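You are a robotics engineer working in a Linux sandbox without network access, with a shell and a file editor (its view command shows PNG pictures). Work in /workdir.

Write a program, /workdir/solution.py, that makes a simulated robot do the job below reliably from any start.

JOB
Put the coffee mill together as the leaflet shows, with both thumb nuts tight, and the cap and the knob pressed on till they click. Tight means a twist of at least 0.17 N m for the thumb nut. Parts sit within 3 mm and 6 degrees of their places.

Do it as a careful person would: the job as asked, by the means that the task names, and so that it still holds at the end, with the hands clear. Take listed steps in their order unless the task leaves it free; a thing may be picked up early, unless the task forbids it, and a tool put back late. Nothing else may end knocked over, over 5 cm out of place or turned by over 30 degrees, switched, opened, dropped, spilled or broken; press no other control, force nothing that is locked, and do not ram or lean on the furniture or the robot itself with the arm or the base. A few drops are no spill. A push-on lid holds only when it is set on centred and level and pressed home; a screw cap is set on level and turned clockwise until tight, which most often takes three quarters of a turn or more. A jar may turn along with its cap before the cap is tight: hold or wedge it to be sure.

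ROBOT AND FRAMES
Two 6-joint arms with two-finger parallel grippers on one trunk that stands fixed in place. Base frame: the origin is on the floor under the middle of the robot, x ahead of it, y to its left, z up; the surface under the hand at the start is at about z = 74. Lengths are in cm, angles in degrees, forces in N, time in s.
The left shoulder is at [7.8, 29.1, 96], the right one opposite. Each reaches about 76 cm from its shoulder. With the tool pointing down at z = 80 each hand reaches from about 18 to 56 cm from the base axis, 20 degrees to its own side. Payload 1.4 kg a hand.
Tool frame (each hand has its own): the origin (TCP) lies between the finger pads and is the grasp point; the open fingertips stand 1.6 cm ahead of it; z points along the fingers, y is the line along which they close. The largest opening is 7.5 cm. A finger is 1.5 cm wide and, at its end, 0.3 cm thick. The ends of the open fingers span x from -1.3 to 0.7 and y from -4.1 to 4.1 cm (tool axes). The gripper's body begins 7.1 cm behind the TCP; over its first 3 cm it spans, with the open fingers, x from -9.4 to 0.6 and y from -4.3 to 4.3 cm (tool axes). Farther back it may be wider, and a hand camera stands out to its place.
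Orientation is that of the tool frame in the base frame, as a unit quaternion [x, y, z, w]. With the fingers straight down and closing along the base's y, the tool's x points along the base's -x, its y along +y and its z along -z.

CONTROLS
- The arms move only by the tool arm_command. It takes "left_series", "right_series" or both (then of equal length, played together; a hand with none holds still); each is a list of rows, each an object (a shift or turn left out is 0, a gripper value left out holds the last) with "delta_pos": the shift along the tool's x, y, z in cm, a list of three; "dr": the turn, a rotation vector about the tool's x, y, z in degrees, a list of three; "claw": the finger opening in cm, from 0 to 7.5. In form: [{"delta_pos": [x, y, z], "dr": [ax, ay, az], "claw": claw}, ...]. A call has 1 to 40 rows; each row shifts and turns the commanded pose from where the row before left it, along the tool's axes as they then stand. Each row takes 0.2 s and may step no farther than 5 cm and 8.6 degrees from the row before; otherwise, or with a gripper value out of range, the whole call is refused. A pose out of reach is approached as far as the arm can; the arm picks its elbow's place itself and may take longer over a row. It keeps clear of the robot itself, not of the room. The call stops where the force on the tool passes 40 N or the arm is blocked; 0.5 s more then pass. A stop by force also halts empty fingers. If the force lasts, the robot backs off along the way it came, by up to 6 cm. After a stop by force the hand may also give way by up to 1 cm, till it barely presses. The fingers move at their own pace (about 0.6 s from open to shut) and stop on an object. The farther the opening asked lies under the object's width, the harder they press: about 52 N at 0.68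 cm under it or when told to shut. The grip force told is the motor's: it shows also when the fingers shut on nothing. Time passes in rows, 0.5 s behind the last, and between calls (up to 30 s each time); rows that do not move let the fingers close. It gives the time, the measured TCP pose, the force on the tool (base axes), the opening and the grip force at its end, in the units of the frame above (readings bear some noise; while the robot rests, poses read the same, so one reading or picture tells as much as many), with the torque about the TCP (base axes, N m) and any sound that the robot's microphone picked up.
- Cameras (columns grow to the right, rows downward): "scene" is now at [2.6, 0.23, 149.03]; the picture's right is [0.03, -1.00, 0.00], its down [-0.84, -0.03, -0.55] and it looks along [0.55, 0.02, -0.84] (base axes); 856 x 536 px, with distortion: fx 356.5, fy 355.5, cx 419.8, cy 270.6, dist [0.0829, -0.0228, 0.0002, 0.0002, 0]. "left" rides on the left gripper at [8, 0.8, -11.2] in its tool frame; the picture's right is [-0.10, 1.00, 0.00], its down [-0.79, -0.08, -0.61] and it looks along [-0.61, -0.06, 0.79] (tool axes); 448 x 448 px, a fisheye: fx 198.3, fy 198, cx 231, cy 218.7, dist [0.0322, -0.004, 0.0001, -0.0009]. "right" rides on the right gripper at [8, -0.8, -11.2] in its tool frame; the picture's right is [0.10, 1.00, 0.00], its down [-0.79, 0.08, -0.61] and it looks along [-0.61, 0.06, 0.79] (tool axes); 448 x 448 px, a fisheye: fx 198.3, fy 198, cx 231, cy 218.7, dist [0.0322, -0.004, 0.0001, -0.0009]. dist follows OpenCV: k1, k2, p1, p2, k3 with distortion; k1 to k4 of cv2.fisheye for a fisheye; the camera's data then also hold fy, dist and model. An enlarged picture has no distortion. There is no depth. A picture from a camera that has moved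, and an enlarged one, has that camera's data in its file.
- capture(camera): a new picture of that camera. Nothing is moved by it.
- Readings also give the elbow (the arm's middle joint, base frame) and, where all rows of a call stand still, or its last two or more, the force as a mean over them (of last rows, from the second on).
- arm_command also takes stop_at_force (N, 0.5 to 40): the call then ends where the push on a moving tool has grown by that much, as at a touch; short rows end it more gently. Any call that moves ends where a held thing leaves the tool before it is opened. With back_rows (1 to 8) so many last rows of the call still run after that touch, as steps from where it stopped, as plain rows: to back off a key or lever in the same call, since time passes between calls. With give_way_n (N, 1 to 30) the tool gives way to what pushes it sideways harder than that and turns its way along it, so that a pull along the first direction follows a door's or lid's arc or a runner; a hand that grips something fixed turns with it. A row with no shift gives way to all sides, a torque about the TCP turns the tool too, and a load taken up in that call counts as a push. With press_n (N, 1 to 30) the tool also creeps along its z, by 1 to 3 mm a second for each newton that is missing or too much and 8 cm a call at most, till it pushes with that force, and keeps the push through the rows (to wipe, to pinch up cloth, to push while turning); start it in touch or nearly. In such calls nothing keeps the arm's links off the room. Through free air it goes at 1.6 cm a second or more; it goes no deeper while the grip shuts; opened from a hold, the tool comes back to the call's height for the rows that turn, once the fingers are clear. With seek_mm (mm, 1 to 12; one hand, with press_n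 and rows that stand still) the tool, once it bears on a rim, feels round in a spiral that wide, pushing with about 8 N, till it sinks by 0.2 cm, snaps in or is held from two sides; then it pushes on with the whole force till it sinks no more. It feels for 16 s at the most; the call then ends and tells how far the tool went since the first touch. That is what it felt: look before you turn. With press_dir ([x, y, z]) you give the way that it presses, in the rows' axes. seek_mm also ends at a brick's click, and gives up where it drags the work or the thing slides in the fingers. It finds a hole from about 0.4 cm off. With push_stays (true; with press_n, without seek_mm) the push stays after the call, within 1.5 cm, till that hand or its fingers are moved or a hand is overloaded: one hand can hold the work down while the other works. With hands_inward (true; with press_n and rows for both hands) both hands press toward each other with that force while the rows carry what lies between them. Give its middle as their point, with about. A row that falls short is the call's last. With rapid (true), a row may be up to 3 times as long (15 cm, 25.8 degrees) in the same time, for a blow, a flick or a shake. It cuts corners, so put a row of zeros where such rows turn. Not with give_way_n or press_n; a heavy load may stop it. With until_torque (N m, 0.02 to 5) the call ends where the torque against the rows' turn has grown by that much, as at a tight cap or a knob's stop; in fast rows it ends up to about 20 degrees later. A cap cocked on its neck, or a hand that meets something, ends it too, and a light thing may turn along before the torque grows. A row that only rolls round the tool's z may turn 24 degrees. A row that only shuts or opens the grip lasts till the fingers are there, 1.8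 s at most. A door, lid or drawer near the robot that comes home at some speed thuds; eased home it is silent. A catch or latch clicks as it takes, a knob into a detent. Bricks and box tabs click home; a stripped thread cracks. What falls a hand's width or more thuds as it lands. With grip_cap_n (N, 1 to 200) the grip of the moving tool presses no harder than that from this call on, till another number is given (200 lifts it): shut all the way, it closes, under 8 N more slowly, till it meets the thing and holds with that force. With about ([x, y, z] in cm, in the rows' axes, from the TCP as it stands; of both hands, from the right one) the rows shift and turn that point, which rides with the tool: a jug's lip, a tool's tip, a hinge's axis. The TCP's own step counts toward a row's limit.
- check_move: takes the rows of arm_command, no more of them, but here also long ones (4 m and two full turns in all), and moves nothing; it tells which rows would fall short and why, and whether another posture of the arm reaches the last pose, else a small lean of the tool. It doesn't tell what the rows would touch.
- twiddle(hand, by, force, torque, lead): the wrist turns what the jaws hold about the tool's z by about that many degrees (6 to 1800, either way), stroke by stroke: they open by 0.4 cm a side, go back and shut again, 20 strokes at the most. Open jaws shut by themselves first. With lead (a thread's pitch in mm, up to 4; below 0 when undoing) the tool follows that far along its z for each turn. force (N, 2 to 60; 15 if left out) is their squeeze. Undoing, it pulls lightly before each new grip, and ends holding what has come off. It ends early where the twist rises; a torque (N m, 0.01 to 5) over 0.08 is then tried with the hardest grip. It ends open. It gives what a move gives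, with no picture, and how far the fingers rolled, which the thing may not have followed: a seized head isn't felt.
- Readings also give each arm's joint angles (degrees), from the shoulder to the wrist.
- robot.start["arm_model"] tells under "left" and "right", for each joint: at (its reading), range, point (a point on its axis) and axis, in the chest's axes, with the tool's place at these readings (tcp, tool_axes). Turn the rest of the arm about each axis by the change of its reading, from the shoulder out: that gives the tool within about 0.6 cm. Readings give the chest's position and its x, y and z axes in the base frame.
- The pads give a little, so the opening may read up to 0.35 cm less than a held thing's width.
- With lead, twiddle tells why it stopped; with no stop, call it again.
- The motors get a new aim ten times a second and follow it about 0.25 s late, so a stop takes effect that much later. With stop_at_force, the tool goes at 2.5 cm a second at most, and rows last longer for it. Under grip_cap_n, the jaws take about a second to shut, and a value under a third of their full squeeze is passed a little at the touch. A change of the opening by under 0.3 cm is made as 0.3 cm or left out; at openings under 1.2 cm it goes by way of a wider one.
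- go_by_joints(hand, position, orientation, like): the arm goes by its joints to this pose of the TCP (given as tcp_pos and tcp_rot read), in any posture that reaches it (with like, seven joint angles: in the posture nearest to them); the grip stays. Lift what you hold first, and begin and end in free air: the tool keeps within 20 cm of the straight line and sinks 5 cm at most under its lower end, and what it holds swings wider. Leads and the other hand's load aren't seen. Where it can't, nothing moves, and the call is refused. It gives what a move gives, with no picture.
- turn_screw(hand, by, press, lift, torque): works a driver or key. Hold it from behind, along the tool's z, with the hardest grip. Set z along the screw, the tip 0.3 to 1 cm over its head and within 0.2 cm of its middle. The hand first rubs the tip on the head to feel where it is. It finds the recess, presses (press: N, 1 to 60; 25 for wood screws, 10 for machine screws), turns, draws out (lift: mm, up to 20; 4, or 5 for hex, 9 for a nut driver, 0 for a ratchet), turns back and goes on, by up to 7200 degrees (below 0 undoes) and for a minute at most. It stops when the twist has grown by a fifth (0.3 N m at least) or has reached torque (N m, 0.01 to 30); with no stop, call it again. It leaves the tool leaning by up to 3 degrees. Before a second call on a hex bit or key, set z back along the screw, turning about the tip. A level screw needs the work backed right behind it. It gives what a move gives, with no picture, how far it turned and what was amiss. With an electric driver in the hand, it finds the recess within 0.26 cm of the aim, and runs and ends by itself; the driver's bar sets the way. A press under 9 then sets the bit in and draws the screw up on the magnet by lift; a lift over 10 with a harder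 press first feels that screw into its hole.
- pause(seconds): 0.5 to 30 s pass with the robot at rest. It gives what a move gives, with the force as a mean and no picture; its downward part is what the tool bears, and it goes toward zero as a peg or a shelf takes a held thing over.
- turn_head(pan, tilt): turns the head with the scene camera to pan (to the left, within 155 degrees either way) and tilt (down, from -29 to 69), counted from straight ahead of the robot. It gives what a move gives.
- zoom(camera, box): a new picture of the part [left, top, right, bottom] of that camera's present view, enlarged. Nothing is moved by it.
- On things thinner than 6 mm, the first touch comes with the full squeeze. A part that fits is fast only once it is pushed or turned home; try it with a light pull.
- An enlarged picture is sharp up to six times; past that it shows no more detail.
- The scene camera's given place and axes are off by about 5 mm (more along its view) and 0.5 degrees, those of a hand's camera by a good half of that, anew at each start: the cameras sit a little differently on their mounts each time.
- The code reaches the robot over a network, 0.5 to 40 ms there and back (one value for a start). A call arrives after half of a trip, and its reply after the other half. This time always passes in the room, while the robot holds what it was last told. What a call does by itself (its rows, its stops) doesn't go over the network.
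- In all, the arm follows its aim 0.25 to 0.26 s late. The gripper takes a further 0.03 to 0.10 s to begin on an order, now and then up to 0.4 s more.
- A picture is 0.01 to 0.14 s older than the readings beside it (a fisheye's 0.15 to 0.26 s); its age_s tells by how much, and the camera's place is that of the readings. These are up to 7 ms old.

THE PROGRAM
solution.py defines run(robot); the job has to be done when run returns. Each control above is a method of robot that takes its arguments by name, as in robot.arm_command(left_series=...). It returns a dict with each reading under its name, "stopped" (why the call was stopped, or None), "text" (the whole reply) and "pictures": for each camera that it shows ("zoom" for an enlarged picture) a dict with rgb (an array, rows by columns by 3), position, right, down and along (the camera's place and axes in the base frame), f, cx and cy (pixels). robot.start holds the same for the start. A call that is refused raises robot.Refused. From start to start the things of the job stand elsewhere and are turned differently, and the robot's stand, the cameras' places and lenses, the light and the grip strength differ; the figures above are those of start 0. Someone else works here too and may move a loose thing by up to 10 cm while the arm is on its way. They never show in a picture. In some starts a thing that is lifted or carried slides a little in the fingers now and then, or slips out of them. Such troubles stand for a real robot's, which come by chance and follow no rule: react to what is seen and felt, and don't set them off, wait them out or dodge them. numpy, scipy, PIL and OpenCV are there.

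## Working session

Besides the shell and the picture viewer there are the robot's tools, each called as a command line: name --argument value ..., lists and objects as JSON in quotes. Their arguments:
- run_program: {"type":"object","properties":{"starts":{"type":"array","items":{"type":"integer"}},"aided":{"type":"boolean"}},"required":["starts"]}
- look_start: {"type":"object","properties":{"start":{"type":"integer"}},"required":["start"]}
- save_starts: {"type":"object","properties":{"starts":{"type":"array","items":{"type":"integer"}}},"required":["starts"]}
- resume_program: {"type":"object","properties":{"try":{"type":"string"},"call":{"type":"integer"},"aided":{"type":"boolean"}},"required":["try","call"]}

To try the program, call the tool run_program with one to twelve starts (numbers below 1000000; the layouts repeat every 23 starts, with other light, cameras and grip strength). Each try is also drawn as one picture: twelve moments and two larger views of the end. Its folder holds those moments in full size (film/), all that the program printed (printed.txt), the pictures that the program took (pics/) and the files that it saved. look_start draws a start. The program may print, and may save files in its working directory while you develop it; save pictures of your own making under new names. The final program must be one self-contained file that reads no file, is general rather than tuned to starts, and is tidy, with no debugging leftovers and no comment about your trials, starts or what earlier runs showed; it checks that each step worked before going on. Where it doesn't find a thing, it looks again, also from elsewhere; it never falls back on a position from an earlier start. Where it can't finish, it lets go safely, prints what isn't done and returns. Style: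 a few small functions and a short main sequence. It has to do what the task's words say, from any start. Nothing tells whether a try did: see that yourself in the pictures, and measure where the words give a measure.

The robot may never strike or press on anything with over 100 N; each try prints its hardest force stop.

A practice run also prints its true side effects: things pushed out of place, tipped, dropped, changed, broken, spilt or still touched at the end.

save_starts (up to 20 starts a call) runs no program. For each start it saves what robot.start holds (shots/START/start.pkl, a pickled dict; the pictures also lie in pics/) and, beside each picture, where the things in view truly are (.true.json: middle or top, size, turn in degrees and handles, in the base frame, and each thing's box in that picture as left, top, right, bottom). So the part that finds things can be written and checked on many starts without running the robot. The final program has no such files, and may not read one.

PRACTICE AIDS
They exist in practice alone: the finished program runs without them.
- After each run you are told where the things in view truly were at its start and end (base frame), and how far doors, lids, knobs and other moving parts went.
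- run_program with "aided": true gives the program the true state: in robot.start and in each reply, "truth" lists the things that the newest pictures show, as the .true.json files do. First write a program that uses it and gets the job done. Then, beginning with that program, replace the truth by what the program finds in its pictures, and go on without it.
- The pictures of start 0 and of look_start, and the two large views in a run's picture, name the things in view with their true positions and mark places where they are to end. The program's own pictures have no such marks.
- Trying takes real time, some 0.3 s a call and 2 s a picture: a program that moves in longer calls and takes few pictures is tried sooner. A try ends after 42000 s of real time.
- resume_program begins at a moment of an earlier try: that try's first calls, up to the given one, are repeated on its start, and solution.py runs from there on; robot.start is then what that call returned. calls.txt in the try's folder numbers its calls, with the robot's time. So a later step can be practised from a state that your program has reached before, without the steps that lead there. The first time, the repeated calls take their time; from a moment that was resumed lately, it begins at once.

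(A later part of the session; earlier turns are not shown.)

```bash
cd /workdir && ls && wc -l src/* && ls runs | tail -8 && grep -c . dev/jit.txt && grep '!!' dev/jit.txt | head -30
```

```text
dev
old
pics
runs
shots
solution.py
src
start0
tmp
  143 src/a_geom.py
  138 src/b_shapes.py
   82 src/c_parts.py
  126 src/d_fit.py
  194 src/e_arm.py
  359 src/f_plan.py
  189 src/g_find.py
  167 src/h_bench.py
  340 src/i_steps.py
   36 src/j_main.py
 1774 total
026_start2
027_start2
028_start2
028_start7
029_start7
030_start1
031_start3
031_start9
47
3 2 [36.  0.] 20 Rcrank> Rknob> Lslide Rshaft Lring Lhopper* Lnut Lnut Llid Rspacer Rcrank Lcap Rknob Ldrawer> Rdrawer !!Trouble: the right arm finds no free way Rdrawer !!Trouble: the right arm finds no free way Rdrawer !!Trouble: the right arm finds no free way Rdrawer !!Trouble: the right arm finds no free way !!Not done: the drawer, shutting it | sim 1181 calls 417 pics 107 cpu 81 []
5 2 [ 42. -30.] -180 Rslide Rshaft Rring Rhopper Rnut Rnut Rlid Rspacer Rcrank Rcap Rknob Rdrawer !!Trouble: the right arm finds no free way Rdrawer !!Trouble: the right arm finds no free way Rdrawer !!Trouble: the right arm finds no free way Rdrawer !!Trouble: the right arm finds no free way !!Not done: the drawer, shutting it | sim 1046 calls 396 pics 93 cpu 62 []
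3 4 [44. 10.] -140 Lring> Lslide Lshaft Lring Lhopper* !!Trouble: the left arm finds no free way !!Trouble: the left arm finds no free way> Lhopper* !!Trouble: the left arm finds no free way> Lhopper* !!Trouble: the left arm finds no free way !!Not done: the hopper, the first nut, tightening it, the second nut, ti> | sim 324 calls 97 pics 39 cpu 31 []
```

```bash
cd /workdir && cat src/e_arm.py src/f_plan.py
```

```text
# ---------------------------------------------------------------- cameras and arms

STIFFNESS = np.array([60, 68, 70, 14, 5, 3.5])  # of each joint, N m a radian
SHAKE = np.array([0.4, 1, -1.2, 0.6, 0.6, 0.7])  # degrees that free each joint from its friction
DRIFT = np.diag([0.05] * 6 + [0.02] * 6 + [0.08, 0.08, 0.05, 0.05, 0.05, 0.2])**2  # of the errors and a thing between looks
LEAST_SHARE = 0.45


def zoom(robot, camera, pose, points):
    """An enlarged picture that takes in the points, from a camera that is at the pose."""
    lens, local = robot.start["pictures"][camera], carry(inv(pose), points)
    size, flat = np.array(lens["rgb"].shape[1::-1]), (local[:, :2] / local[:, 2:].clip(1)).clip(-1.2, 1.2)
    height = size[1] * max((np.ptp(flat, axis=0) / size).max(), 1 / (6 * lens["f"]))
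    ends = (flat.min(0) + flat.max(0)) / 2 + [[0, -height / 2], [0, height / 2]]
    aside = norm(ends, axis=1)[:, None]
    out = np.arctan(aside) if lens.get("model") == "fisheye" else aside
    pixels = [lens["cx"], lens["cy"]] + lens["f"] * ends * (out + lens["dist"][0] * out**3) / aside
    part = np.r_[(pixels.min(0) - [8, 0]).clip(0, size - 16), (pixels.max(0) + [8, 0]).clip(16, size)]
    return robot.zoom(camera=camera, box=part.tolist())["pictures"]["zoom"]


def around(points, margin):
    return (np.reshape(points, (-1, 1, 3)) + margin * np.r_[np.eye(3), -np.eye(3)]).reshape(-1, 3)


def line(start, end, step):
    """Poses from after the start to the end, at most a step (cm) or twice as many degrees apart."""
    change = gap(start, end)
    count = int(max(norm(change[:3]), norm(change[3:]) / 2) / step) + 1
    return [nudged(start, change * (k + 1) / count) for k in range(count)]


def shaken(postures, first, last):
    """The postures with a shake that goes from one strength to another."""
    return [q + SHAKE * (-1)**k * size for k, (q, size) in enumerate(zip(postures, np.linspace(first, last, len(postures))))]


class Arm:
    """An arm that learns from its camera how far its readings are off."""

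    def __init__(self, robot, side):
        self.robot, self.side, self.heard = robot, side, set()
        self.hold(None)
        self.read(robot.start)
        self.aim = tool_pose(side, self.angles, as_told=True)
        self.mount = inv(self.aim) @ camera_pose(robot.start["pictures"][side])
        ERRORS[side], ties = np.zeros(12), np.eye(12)
        ties[6:9, :6] = -jacobian(side, joints(side, hand_pose(SHOULDER[side] + [40, 0, -12], 0, 0)))[:3]
        self.doubt = ties @ np.diag([1, 0.6, 0.7, 3.5, 2.5, 2, 0.4, 0.4, 0.4, 0.2, 0.8, 0.1])**2 @ ties.T

    def hold(self, load, origin=None, errand=None):
        """Notes the part in the fingers, where it stood, and its home on the mill. Only an empty hand's sag is known."""
        self.load, self.origin, self.errand = load, origin, errand
        self.sag, self.samples = np.zeros(6), 0 if load else 3

    def read(self, reply):
        pose = shift(*reply[self.side + "_tcp_pos"])
        pose[:3, :3] = Rotation.from_quat(reply[self.side + "_tcp_rot"]).as_matrix()
        self.angles, self.width = joints(self.side, pose, as_told=True), reply[self.side + "_grip_width"]

    @property
    def pose(self):
        return tool_pose(self.side, self.angles)

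    def play(self, postures, claw=None, **options):
        """Sets the fingers, then aims the joints at one posture a row. Gives the robot's reply."""
        rows = [] if claw is None else [{"claw": float(np.clip(claw, 0, 7.5))}]
        for angles in postures:
            for pose in line(self.aim, tool_pose(self.side, angles, as_told=True), 4.25):
                step = inv(self.aim) @ pose  # the robot takes it to two decimals
                rows.append({"delta_pos": place(step).round(2).tolist(), "dr": rotvec(step).round(2).tolist()})
                self.aim = self.aim @ shift(*rows[-1]["delta_pos"]) @ turn(*rows[-1]["dr"])
        for first in range(0, len(rows), 40):
            reply = self.robot.arm_command(**{self.side + "_series": rows[first:first + 40]}, **options)
            self.read(reply)
            self.heard.update(re.findall(r"\w+", reply["text"].partition("heard:")[2].partition("\n")[0]))
            if reply["stopped"] or "out of reach" in reply["text"]:
                self.relax()
                break
        if self.load and ("left the tool" in reply["text"] or self.width < 0.03):
            kind = self.load.kind
            self.hold(None)
            raise Trouble(f"the {kind} slipped out of the fingers")
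        return reply

    def relax(self):
        """Aims the arm at where it is."""
        self.aim = tool_pose(self.side, self.angles, as_told=True)
        with contextlib.suppress(self.robot.Refused):
            self.read(self.robot.go_by_joints(hand=self.side, position=place(self.aim).tolist(),
                                              orientation=Rotation.from_matrix(self.aim[:3, :3]).as_quat().tolist()))

    def posture(self, pose, force=(0, 0, 0)):
        """What to aim the joints at, to be at a pose and push there with a force (N)."""
        angles = joints(self.side, pose)
        torques = np.degrees(jacobian(self.side, angles)[:3].T @ force) / 100
        return angles + self.sag + np.degrees(torques / STIFFNESS)

    def follow(self, poses, force=(0, 0, 0), **options):
        return self.play([self.posture(pose, force) for pose in [*poses, poses[-1]]], **options)

    def move(self, goal, step=1.0, **options):
        return self.follow(line(self.pose, goal, step), **options)

    def ease(self, goal):
        """Goes to a pose close by, with a dying shake that keeps the joints from sticking short of it."""
        *way, last = (self.posture(pose) for pose in line(self.pose, goal, 0.4))
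        self.play(shaken(way[::-1], -0.6, -0.6)[::-1] + shaken([last] * 7, 0.9, 0.2) + [last] * 2)

    def settle(self, goal, within=0.08):
        """Goes exactly to a pose in free air, and learns on the way how the arm sags."""
        before, self.samples = self.sag, min(self.samples, 3)
        for _ in range(4):
            self.ease(goal)
            miss, self.samples = norm(gap(self.pose, goal)[:3] * [1, 1, 0.7]), self.samples + 1
            self.sag = (self.sag + (joints(self.side, goal) - self.angles) * max(1 / self.samples, miss / (miss + 0.4))).clip(-4, 4)
            if miss < within:
                return
        if miss > 0.45:
            self.sag = before
            raise Trouble("the hand did not get to its place")

    def grip(self, width, force=200):
        self.play([joints(self.side, self.aim, as_told=True)], claw=width, grip_cap_n=force)

    def let_go(self):
        self.hold(None)
        self.follow([self.pose], claw=self.width + 1)

    @contextlib.contextmanager
    def leaving(self, way):
        """Whatever happens at the work, the hand then goes off straight, by this way from where it began."""
        start, width = self.pose, None if self.load else self.width
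        try:
            yield
        finally:
            along = way / norm(way)
            self.move(shift(*along * (along @ (place(start) + way - place(self.pose)))) @ self.pose, 0.8,
                      claw=None if self.load else width)

    def hand(self):
        return posed(fingers(self.width) + PALM + (self.load.shapes if self.load else []), self.pose)

    def picture(self, points):
        return Picture(zoom(self.robot, self.side, self.pose @ self.mount, points), self.pose @ self.mount)

    def find_fingers(self):
        """Learns where the camera sits on the hand."""
        picture = self.picture(around(carry(self.pose, [[0, -4, 0], [0, 4, 0]]), 1.2))
        fit = locate(fingers(self.width), self.pose, picture, [0.35, 0.35, 0.35, 0.25, 0.25, 0.25])
        self.mount = inv(fit.pose) @ picture.pose

    def see(self, thing, spread, others, focus):
        """Where a thing shows in a picture of the focus; it is expected within a spread of its pose."""
        for spread in np.asarray(spread), 2.5 * np.asarray(spread) + [0.2, 0.2, 0.1, 0, 0, 1]:
            picture = self.picture(around(focus, 0.4 + 2 * spread[:2].max()))
            fit = locate(thing.model, thing.pose, picture, spread, others)
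            if spread[:3].max() > 0.9:
                fit = locate(thing.model, fit.pose, picture, spread / 2, others)
            fit = refine(thing.model, fit.pose, [picture], spread + [1, 1, 1, 3, 3, 3], others, reach=3)
            if fit.share > LEAST_SHARE + 0.15:
                break
        if fit.share < LEAST_SHARE:
            raise Trouble(f"the {thing.kind} is not where it should be")
        return fit

    def see_load(self, others):
        """Learns how the load lies in the fingers."""
        load = Thing(self.load.kind, self.pose @ self.load.pose)
        others = others + posed(fingers(self.width), self.pose)
        self.load.pose = inv(self.pose) @ self.see(load, [0.15, 0.15, 0.15, 2, 2, 2], others, corners(load.shapes)).pose

    def expect(self, spread):
        """Begins to watch a new thing, whose pose is known within a spread."""
        self.doubt = block_diag(self.doubt[:12, :12], np.diag(spread)**2)

    def watch(self, thing, others, focus):
        """Looks at a thing, and corrects its pose and the arm's errors together (a Kalman filter)."""
        middle, size = (focus.min(0) + focus.max(0)) / 2, np.ptp(focus, axis=0)
        own = lever(middle - place(thing.pose))
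        slopes = np.c_[lever(middle - place(self.pose)) @ jacobian(self.side, self.angles),
                       lever(middle - SHOULDER[self.side]), -own]
        self.doubt = self.doubt + DRIFT
        expected = slopes @ self.doubt @ slopes.T
        seen = self.see(thing, np.sqrt(np.diag(expected)) + [0.05, 0.05, 0.05, 0.1, 0.1, 0.3], others + self.hand(), focus)
        depth = (middle - place(self.pose @ self.mount)) * (0.002 + 0.015 / size.max())
        noise = block_diag((0.02 + 0.003 * norm(middle - place(self.pose)))**2 * np.eye(3) + np.outer(depth, depth),
                           np.diag(0.1 + 20 / np.array([size.max(), size.max(), size[:2].max()])**2)**2)
        gain = self.doubt @ slopes.T @ inv(expected + noise + own @ seen.doubt @ own.T)
        change = gain @ own @ gap(seen.pose, thing.pose)
        self.doubt = self.doubt - gain @ slopes @ self.doubt
        ERRORS[self.side], thing.pose = ERRORS[self.side] + change[:12], nudged(thing.pose, change[12:])


# ---------------------------------------------------------------- how each part is gripped, and where it goes

ROUND = range(0, 360, 15)
LEANS = (0, 10, 20, 28, 35, 41, 46, 50, 56)
FLAT = (64, 72, 80, 88)  # leans for a part that has fallen on its side


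@dataclass
class Grip:
    pose: np.ndarray  # of the tool, in the part's frame
    width: float
    dislike: float
    lying_only: bool = False  # it serves to turn a fallen part round on the table


def grip_pose(point, heading, lean):
    """The tool with the lowest edge of its fingertips level with a point, and their faces about it."""
    slant = np.sin(np.radians(lean))
    return shift(*point) @ turn(z=heading) @ hand_pose([0.8 * slant - 0.15, 0, 0.6 * slant], 0, lean)


def grips(point, width, headings=ROUND, dislike=0, leans=LEANS):
    return [Grip(grip_pose(point, heading, lean), width, dislike + abs(lean - 20) / 3) for heading in headings for lean in leans]


GRIPS = {
    "case": grips((0, 0, DECK - 1.5), 3.2),
    "shaft": grips((0, 0, 9.2), 0.89, leans=LEANS + FLAT),
    "ring": grips((0, 0, 1.8), 4.03, leans=LEANS + FLAT),
    "hopper": grips((0, 0, 3.2), 1.9, (-30, -15, 0, 15, 30, 150, 165, 180, 195, 210))
    + [grip for end in (0, 180) for angle in (-40, -20, 20, 40)
       for grip in grips(carry(turn(z=end + angle), (3.44, 0, 3.4)), 0.31, [end + angle - 90 * np.sign(angle)], 25)],
    "nut": grips((0, 0, 0.45), 2.35, leans=LEANS + FLAT),
    "lid": grips((0, 0, 0.95), 2.4),
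    "spacer": grips((0, 0, 0.12), 1.8, leans=LEANS + FLAT),
    "crank": grips((0, 0, 0.15), 1.78, (0, 180)) + grips((8.21, 0, 1.1), 0.58, dislike=25),
    "cap": grips((0, 0, 0.2), 1.57, leans=LEANS + FLAT),
    "knob": grips((0, 0, 1.7), 2.9, leans=LEANS + FLAT),
    "drawer": grips((0, -4.1, 1.1), 6.29, [90], -3, LEANS[4:]) + grips((0, 0, 1.6), 5.49, (90, 270), 10)
    + grips((0, 5.9, 2), 0.33, (0, 180), 25, LEANS[:5]),
}


def lying_grips(kind, along, height, length=None):
    """Grips across a fallen part, at a place along it and with the fingertips at a height; and grips on its two ends."""
    widths = {0: GRIPS[kind][0].width, 180: GRIPS[kind][0].width, 90: length, 270: length}
    return [Grip(inv(LYING[kind]) @ grip_pose((along, 0, height), heading, lean), width, 20 + abs(lean - 10) / 3, True)
            for heading, width in widths.items() if width for lean in (-30, -20, -10, *LEANS)]


for _kind, *_sizes in [("shaft", 6, 0.1), ("ring", 1.4, 1.2, 2.8), ("nut", 0.8, 0.35, 1.39), ("spacer", 0.5, 0.15, 1.02),
                       ("cap", 0.7, 0.12, 1.77), ("knob", 2.3, 0.7)]:
    GRIPS[_kind] += lying_grips(_kind, *_sizes)


@dataclass
class Seat:
    base: str  # the part that it goes on
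    places: list  # in the base's frame
    turns: range  # in which it looks the same
    way: float  # how far it slides to get there
    drop: float = 0  # how far it sinks when it is let go
    twist: float = 0  # by which its turn is tried either way when it does not go on
    axes: np.ndarray = field(default_factory=shift)  # in which it slides down z

    def before(self, distance):
        return shift(*self.axes[:3, 2] * distance)


PIN = 8.21
SHUT = -2.13
SEATS = {
    "shaft": Seat("case", [shift(z=5.4)], ROUND[::6], 4.3),
    "ring": Seat("case", [shift(z=8.15)], ROUND, 10.65, drop=0.25),
    "hopper": Seat("case", [shift(z=DECK) @ turn(z=45)], ROUND[::12], 9.1, twist=1.5),
    "nut": Seat("case", [shift(5, 5, 10.7), shift(-5, -5, 10.7)], ROUND, 0.8),
    "lid": Seat("case", [shift(z=13.92)], ROUND, 4.9),
    "spacer": Seat("case", [shift(z=15.62)], ROUND, 3.2),
    "crank": Seat("shaft", [shift(z=11.23)], ROUND[:1], 2.2, twist=12),
    "cap": Seat("case", [shift(z=18)], ROUND, 0.8),
    "knob": Seat("crank", [shift(PIN, 0, 1.08)], ROUND, 1),
    "drawer": Seat("case", [shift(0, SHUT - 3, 1.38)], ROUND[:1], 7, drop=0.25, axes=turn(x=90)),
}

# ---------------------------------------------------------------- choosing poses that suit the arms

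BODY = np.c_[corners(GRIPPER), np.ones(len(GRIPPER) * 8)].T
STAND_FRONT, STAND_TOP = 16, 86
ENOUGH = 6


def comfort(side, poses):
    """What an arm has to spare at tool poses: degrees at its joints, or fifths of a cm from the table and the stand."""
    q = joints(side, poses)
    spare = np.minimum((q - LOWEST) * [1, 1, 0.5, 1, 1, 1], HIGHEST - q).min(-1)
    x, z = poses[..., 0, :] @ BODY, poses[..., 2, :] @ BODY
    return np.minimum(spare, 5 * np.minimum(z - TABLE, np.maximum(x - STAND_FRONT, z - STAND_TOP)).min(-1))


def comforts(side, ways, kind):
    """The least comfort along each of a part's ways (rows) in each of its grips (columns)."""
    parts = np.array(ways)[:, :, None]
    tools = parts @ np.array([grip.pose for grip in GRIPS[kind]])
    barred = np.where(parts[..., 2, 2] > 0.7, [grip.lying_only for grip in GRIPS[kind]], np.abs(tools[..., 2, 1]) > 0.15)
    return (comfort(side, tools) - 999 * barred).min(1)


def room(side, q, hand, points):
    """How far an arm, with these blocks for its hand, stays from the points."""
    frames = joint_frames(side, q)
    return min(clearance(blocks, frames[k], points) for blocks, k in ((GRIPPER + hand, 6), (WRIST_SHAPE, 3), (FOREARM_SHAPE, 2)))


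def free(side, poses, width, points):
    """Whether an arm keeps clear of the points at these tool poses; its fingertips may come close from above."""
    tips, roots = fingers(width)[::2], fingers(width)[1::2]
    return all(room(side, joints(side, pose), roots, points) > 0.5 and clearance(tips, shift(z=0.7) @ pose, points) > 0.3
               for pose in poses)


def best_way(ways, width, points, least=ENOUGH):
    """The arm and the number of the most comfortable way (a row of tool poses) that is free; or None."""
    choices = [(spare, side, k) for side in SHOULDER for k, spare in enumerate(comfort(side, ways).min(1)) if spare > least]
    return next(((side, k) for _, side, k in sorted(choices, reverse=True) if free(side, ways[k], width, points)), None)


def opening(grip):
    return min(grip.width + 1.5, 7.5)


def hover(thing, grip):
    """How far the tool has to rise from a grip for its fingertips to be above the thing."""
    return thing.points[:, 2].max() - carry(thing.pose @ grip.pose, [(0.6, 0, 1.6), (-0.6, 0, 1.6)])[:, 2].min() + 0.5


def plan_carry(thing, ways, points, least=ENOUGH):
    """The arm, the grip and the number of the way that suit best to pick a thing up and put it in; or None."""
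    choices, blocked = [], set()
    for side in SHOULDER:
        picks, puts = comforts(side, [[thing.pose]], thing.kind), comforts(side, ways, thing.kind)
        values = np.minimum(picks, puts).clip(0, 25) + (picks + puts) / 20 - [grip.dislike for grip in GRIPS[thing.kind]]
        choices += [(values[k, n], side, n, k) for k, n in np.argwhere(np.minimum(picks, puts) > least)]
    for _, side, n, k in sorted(choices, reverse=True):
        grip = GRIPS[thing.kind][n]
        lifts = [shift(z=z) @ thing.pose @ grip.pose for z in (0, hover(thing, grip) + 2, *[9, 15] * (least >= ENOUGH))]
        if (side, n) in blocked or not free(side, lifts, opening(grip) + 0.6, points):
            blocked.add((side, n))
        elif free(side, np.array(ways[k]) @ grip.pose, grip.width + 0.8, points):
            return side, grip, k


def pickable(thing, others):
    return plan_carry(thing, [[thing.pose]], points_of(others, thing), 1) is not None


def free_spots(thing, others, table):
    """Poses in which a thing could rest on the table among the others, and the room (cm) around each."""
    rest = LYING[thing.kind] if lying(thing) else np.eye(4)
    spots = np.array([standing(x, y, angle) @ rest for x in range(26, 62, 3) for y in range(-57, 58, 3)
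                      if table.margin([x, y]) > 2 for angle in ROUND[::2]])
    outlines = (spots[:, :2, :3] @ corners(thing.model)[::3].T + spots[:, :2, 3:]).swapaxes(1, 2)
    gaps = KDTree(points_of(others)[:, :2]).query(outlines, distance_upper_bound=6)[0]
    gaps = np.minimum(gaps, table.margin(outlines)).min(1).clip(0, 6)
    return spots[gaps > 2], gaps[gaps > 2]


def plan_stopover(thing, ways, others, mill, barred, table):
    """A spot in no other part's way, from which a part gets onto a mill in one more move or else two; and the plan for it."""
    def ease_of(spots, ends):
        both = np.array([np.minimum(comforts(side, spots[:, None], thing.kind), comforts(side, ends, thing.kind).max(0))
                         for side in SHOULDER])
        return np.where(both > 0, both.clip(0, 20) - [grip.dislike for grip in GRIPS[thing.kind]], -999).max((0, 2))

    spots, gaps = free_spots(thing, [*others, mill, *barred], table)
    values = 3 * gaps - 0.2 * norm(spots[:, :3, 3] - place(thing.pose), axis=1) + ease_of(spots, [[thing.pose]])
    later = [mill] + [other for other in others if other.kind != "case"]
    waiting = [other for other in later if other.kind in SEATS and pickable(other, later)]
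    for _ in range(2):
        totals = values + ease_of(spots, ways)
        order = np.argsort(-totals)[:min(700, np.sum(totals > -500))]
        for spot in spots[order[::len(order) // 100 + 1]]:
            moved = Thing(thing.kind, spot)
            if plan_carry(moved, ways, points_of(later)) and all(pickable(other, [moved, *later]) for other in waiting):
                plan = plan_carry(thing, [[spot]], points_of(others)) or plan_carry(thing, [[spot]], points_of(others), 1)
                if plan:
                    return spot, plan
        onward = free_spots(thing, [mill], table)[0]
        ways = onward[np.argsort(-ease_of(onward, ways))[:200:5], None]
    raise Trouble(f"no arm can bring the {thing.kind} to its place")


# ---------------------------------------------------------------- ways through free air


def raised(side, q, hand, level):
    """A posture like this one, with the hand's blocks above a level if the arm reaches that high."""
    pose = tool_pose(side, q)
    rise = level - carry(pose, corners(GRIPPER + hand))[:, 2].min()
    return q if rise <= 0 else joints(side, shift(z=rise) @ pose).clip(LOWEST + 4, HIGHEST - 4)


def through(side, postures):
    """A smooth row of postures that passes close by the given ones."""
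    fine = np.vstack([np.linspace(start, end, 6) for start, end in zip(postures, postures[1:])])
    tips = np.array([place(tool_pose(side, q)) for q in fine])
    rows = np.r_[0, np.cumsum(np.maximum(np.abs(np.diff(fine, axis=0)).max(1) / 6, norm(np.diff(tips, axis=0), axis=1) / 3.5))]
    times = np.linspace(0, rows[-1], int(rows[-1]) + 2)
    path = np.pad(np.transpose([np.interp(times, rows, angles) for angles in fine.T]), ((1, 1), (0, 0)), "edge")
    return ndimage.convolve1d(path, [0.3, 0.4, 0.3], 0)


def route(side, start, goal, hand, points):
    """The postures from one to another: up, round at the shorter reach, and down, as high as is needed to keep clear."""
    def spare(q):
        x, _, z = carry(tool_pose(side, q), outermost).T
        return min(room(side, q, hand, points), z.min() - TABLE, np.maximum(x - STAND_FRONT, z - STAND_TOP).min())

    outermost, best, least = corners(GRIPPER + hand), None, np.inf
    for level in TABLE + np.arange(3, 34, 3):
        up, down = raised(side, start, hand, level), raised(side, goal, hand, level)
        inner = min(up, down, key=lambda q: norm((place(tool_pose(side, q)) - SHOULDER[side])[:2]))
        swing = [np.r_[q[0], inner[1:4], q[4:]] for q in (up, down) if abs(up[0] - down[0]) > 25]
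        path = through(side, [start, up, *swing, down, goal])
        if len(path) < least:
            spares = np.array([spare(q) for q in path])
            cost = len(path) + 8 * np.sum((3 - spares)**2)
            if cost < least and spares.min() > min(spares[0], spares[-1], 1) - 0.2:
                best, least = path, cost
    if best is None:
        raise Trouble(f"the {side} arm finds no free way")
    return best


def viewpoint(side, target, aside, lean, reach):
    """A tool pose high over the table, within a reach of the shoulder, from which the hand's camera sees a point."""
    away, heading = norm(target[:2] - SHOULDER[side][:2]), outward(side, target)
    swing = np.clip(heading - aside * 0.15, -100, 100)
    poses = np.array([hand_pose(carry(standing(*SHOULDER[side][:2], swing), (out, 0, target[2] - TABLE + 9)), heading + aside, lean)
                      for out in np.arange(max(min(reach, away - 6), 30), 15, -2)])
    return poses[np.argmax(comfort(side, poses) > ENOUGH + 4)]


# ---------------------------------------------------------------- choosing where to build the mill


def seated(kind):
    """A part as it is to sit on the case."""
    if kind == "case":
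        return Thing(kind, np.eye(4))
    return Thing(kind, seated(SEATS[kind].base).pose @ SEATS[kind].places[0])


def mill_before(kind, site):
    """The mill as it will stand at a site when a part's turn has come."""
    return Thing("case", site, [seated(earlier) for earlier in list(SEATS)[:list(SEATS).index(kind)]])


def open_places(mill, kind):
    """The places for a kind of part that are still empty."""
    taken = [place(part.pose) for part in mill.parts if part.kind == kind]
    return sorted(SEATS[kind].places, key=lambda spot: sum(norm(place(spot) - at) for at in taken))[len(taken):]


def ways_in(kind, base, places):
    """For each of the places on a base, and each turn: a part's pose when it is home, and before it slides there."""
    seat = SEATS[kind]
    return np.array([[base @ seat.before(distance) @ spot @ turn(z=angle) for distance in (0, seat.way + 1.5)]
                     for spot in places for angle in seat.turns])


def clear_of(poses, width, *kinds):
    """Which of these tool poses, in the case's frame, keep the hand clear of some of the mill's parts."""
    hand, points = fingers(width) + GRIPPER, np.vstack([seated(kind).points for kind in kinds])
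    points = points[points[:, 2] > DECK + 1]
    return np.reshape([clearance(hand, pose, points) > 0.6 for pose in poses.reshape(-1, 4, 4)], poses.shape[:-2])


STROKES = np.array([[grip_pose((0, 0, 0.4), -heading, lean) for heading in range(0, 360, 10)] for lean in (20, 10, 30, 0, 40)])
STROKE_FREE = clear_of(shift(5, 5, 10) @ STROKES, 3.3, "shaft", "hopper")
PINCHES = np.array([[hand_pose((PIN, 0, 2), heading, 90) @ turn(z=roll) @ shift(0.4, 0, 1.3 - back) for back in (0, 4.5)]
                    for roll in (90, -90) for heading in range(40, 321, 10)])
PINCHES = PINCHES[clear_of(seated("crank").pose @ PINCHES, 7, "case", "hopper", "lid", "shaft", "cap").all(1)]
PUSHES = np.array([[hand_pose((0, SHUT - 6.06 - out, 3.2), heading, lean) @ shift(0.55) for out in (0, 4.5)]
                   for heading in (90, 75, 105, 60, 120) for lean in (42, 38)])
DRAWER_LANE = box((-3.5, 3.5), (-21, -6), (0, 6))


def stroke_lengths(side, nuts):
    """For a nut, or many, whose -x -y side is the shaft's: the degrees that a stroke can turn from each of its starts."""
    usable = (comfort(side, nuts[..., None, None, :, :] @ shift(z=2) @ STROKES) > ENOUGH) & STROKE_FREE
    return 10 * (np.cumprod([np.roll(usable, -k, -1) for k in range(19)], 0, np.int8).sum(0) - 1)


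def workable(site, points, least):
    """Whether every step can be done on a mill that stands there, among these points that stay."""
    def held(kind):
        ways = ways_in(kind, site @ seated(SEATS[kind].base).pose, SEATS[kind].places)[:2]
        usual = np.array([grip.pose for grip in GRIPS[kind] if grip.dislike < 8])
        return (ways[:, None] @ usual[:, None]).reshape(-1, 2, 4, 4), GRIPS[kind][0].width + 1

    return clearance(DRAWER_LANE, site, points) > 1 and all(
        best_way(*work, points, least)
        for work in [(site @ PUSHES, 1), (site @ seated("crank").pose @ PINCHES, 7), *map(held, ("drawer", "crank", "hopper", "knob"))])


def swept(case, spot, thing):
    """How far a thing stays from the case while that slides to a spot and turns there."""
    points = thing.points[::7]
    points = points[points[:, 2] < TABLE + DECK + 2]
    stops = np.linspace(0, 1, 10)[:, None, None] * carry(inv(case.pose), [*spot, TABLE])
    sliding = np.abs(carry(inv(case.pose), points) - stops[1:])[..., :2].max(-1).min() - 6.8
    return min(sliding, norm(points[:, :2] - spot, axis=1).min() - 9.6)


def choose_site(case, loose, fixed, table):
    """The workable pose of the case that costs the least time for sliding it, clearing its way and turning the nuts."""
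    stuck = [thing for thing in loose if thing.kind == "shaft" or not pickable(thing, [case, *loose, *fixed])]
    sites, costs = [standing(*place(case.pose)[:2], yaw(case.pose))], [0]
    for spot in itertools.product(range(32, 58, 2), range(-44, 24, 2)):
        if table.margin(spot) > 8.5 and all(swept(case, spot, thing) > 1.5 for thing in fixed + stuck):
            extra = sum(swept(case, spot, thing) < 1.5 or norm(SHOULDER[nearer(place(thing.pose))][:2] - spot) > 56 for thing in loose)
            for angle in range(0, 360, 10):
                if max(comfort(side, standing(*spot, angle) @ PUSHES).min(1).max() for side in SHOULDER) > ENOUGH:
                    sites.append(standing(*spot, angle))
                    costs.append(40 + 40 * extra + norm(gap(case.pose, sites[-1]) * [4, 4, 0, 0, 0, 0.6], 1))
    for half in 0, 180:
        nuts = np.array(sites) @ turn(z=half) @ SEATS["nut"].places[0]
        costs += 15000 / (np.max([stroke_lengths(side, nuts).max((1, 2)) for side in SHOULDER], 0) - 30).clip(1)
    shaft = next(thing for thing in loose if thing.kind == "shaft")
    for least, k in itertools.product((ENOUGH + 6, ENOUGH + 2), np.argsort(costs)):
        if costs[k] < 3000 and workable(sites[k], points_of(fixed), least):
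            if plan_carry(shaft, ways_in("shaft", sites[k], SEATS["shaft"].places), Thing("case", sites[k]).points):
                return sites[k]
    raise Trouble("there is no place on the table where the arms can build the mill")


def nearer(point):
    return "left" if point[1] > 0 else "right"


def slide_way(start, site):
    slid = nudged(start, gap(start, site) * [1, 1, 0, 0, 0, 0])
    return np.array([start, *line(start, slid, 1), *line(slid, site, 2)])


def plan_slide(case, site, points):
    """The arm and the grip that slide and turn the case farthest towards the site, and the poses that it passes."""
    way, choices = slide_way(case.pose, site), []
    for side in SHOULDER:
        for grip, spare in zip(GRIPS["case"], np.minimum.accumulate(comforts(side, way[:, None], "case")).T):
            if spare[1] > 2:
                count = np.sum(spare >= min(spare[1], ENOUGH))
                choices.append((3 * count + min(spare[count - 1], 20) - grip.dislike, side, grip, way[:count]))
    for _, side, grip, poses in sorted(choices, key=lambda choice: -choice[0]):
        if free(side, poses[::2] @ grip.pose, grip.width, around(points[points[:, 2] > TABLE + 5], 1)):
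            return side, grip, poses
    raise Trouble("no arm can move the case")
```

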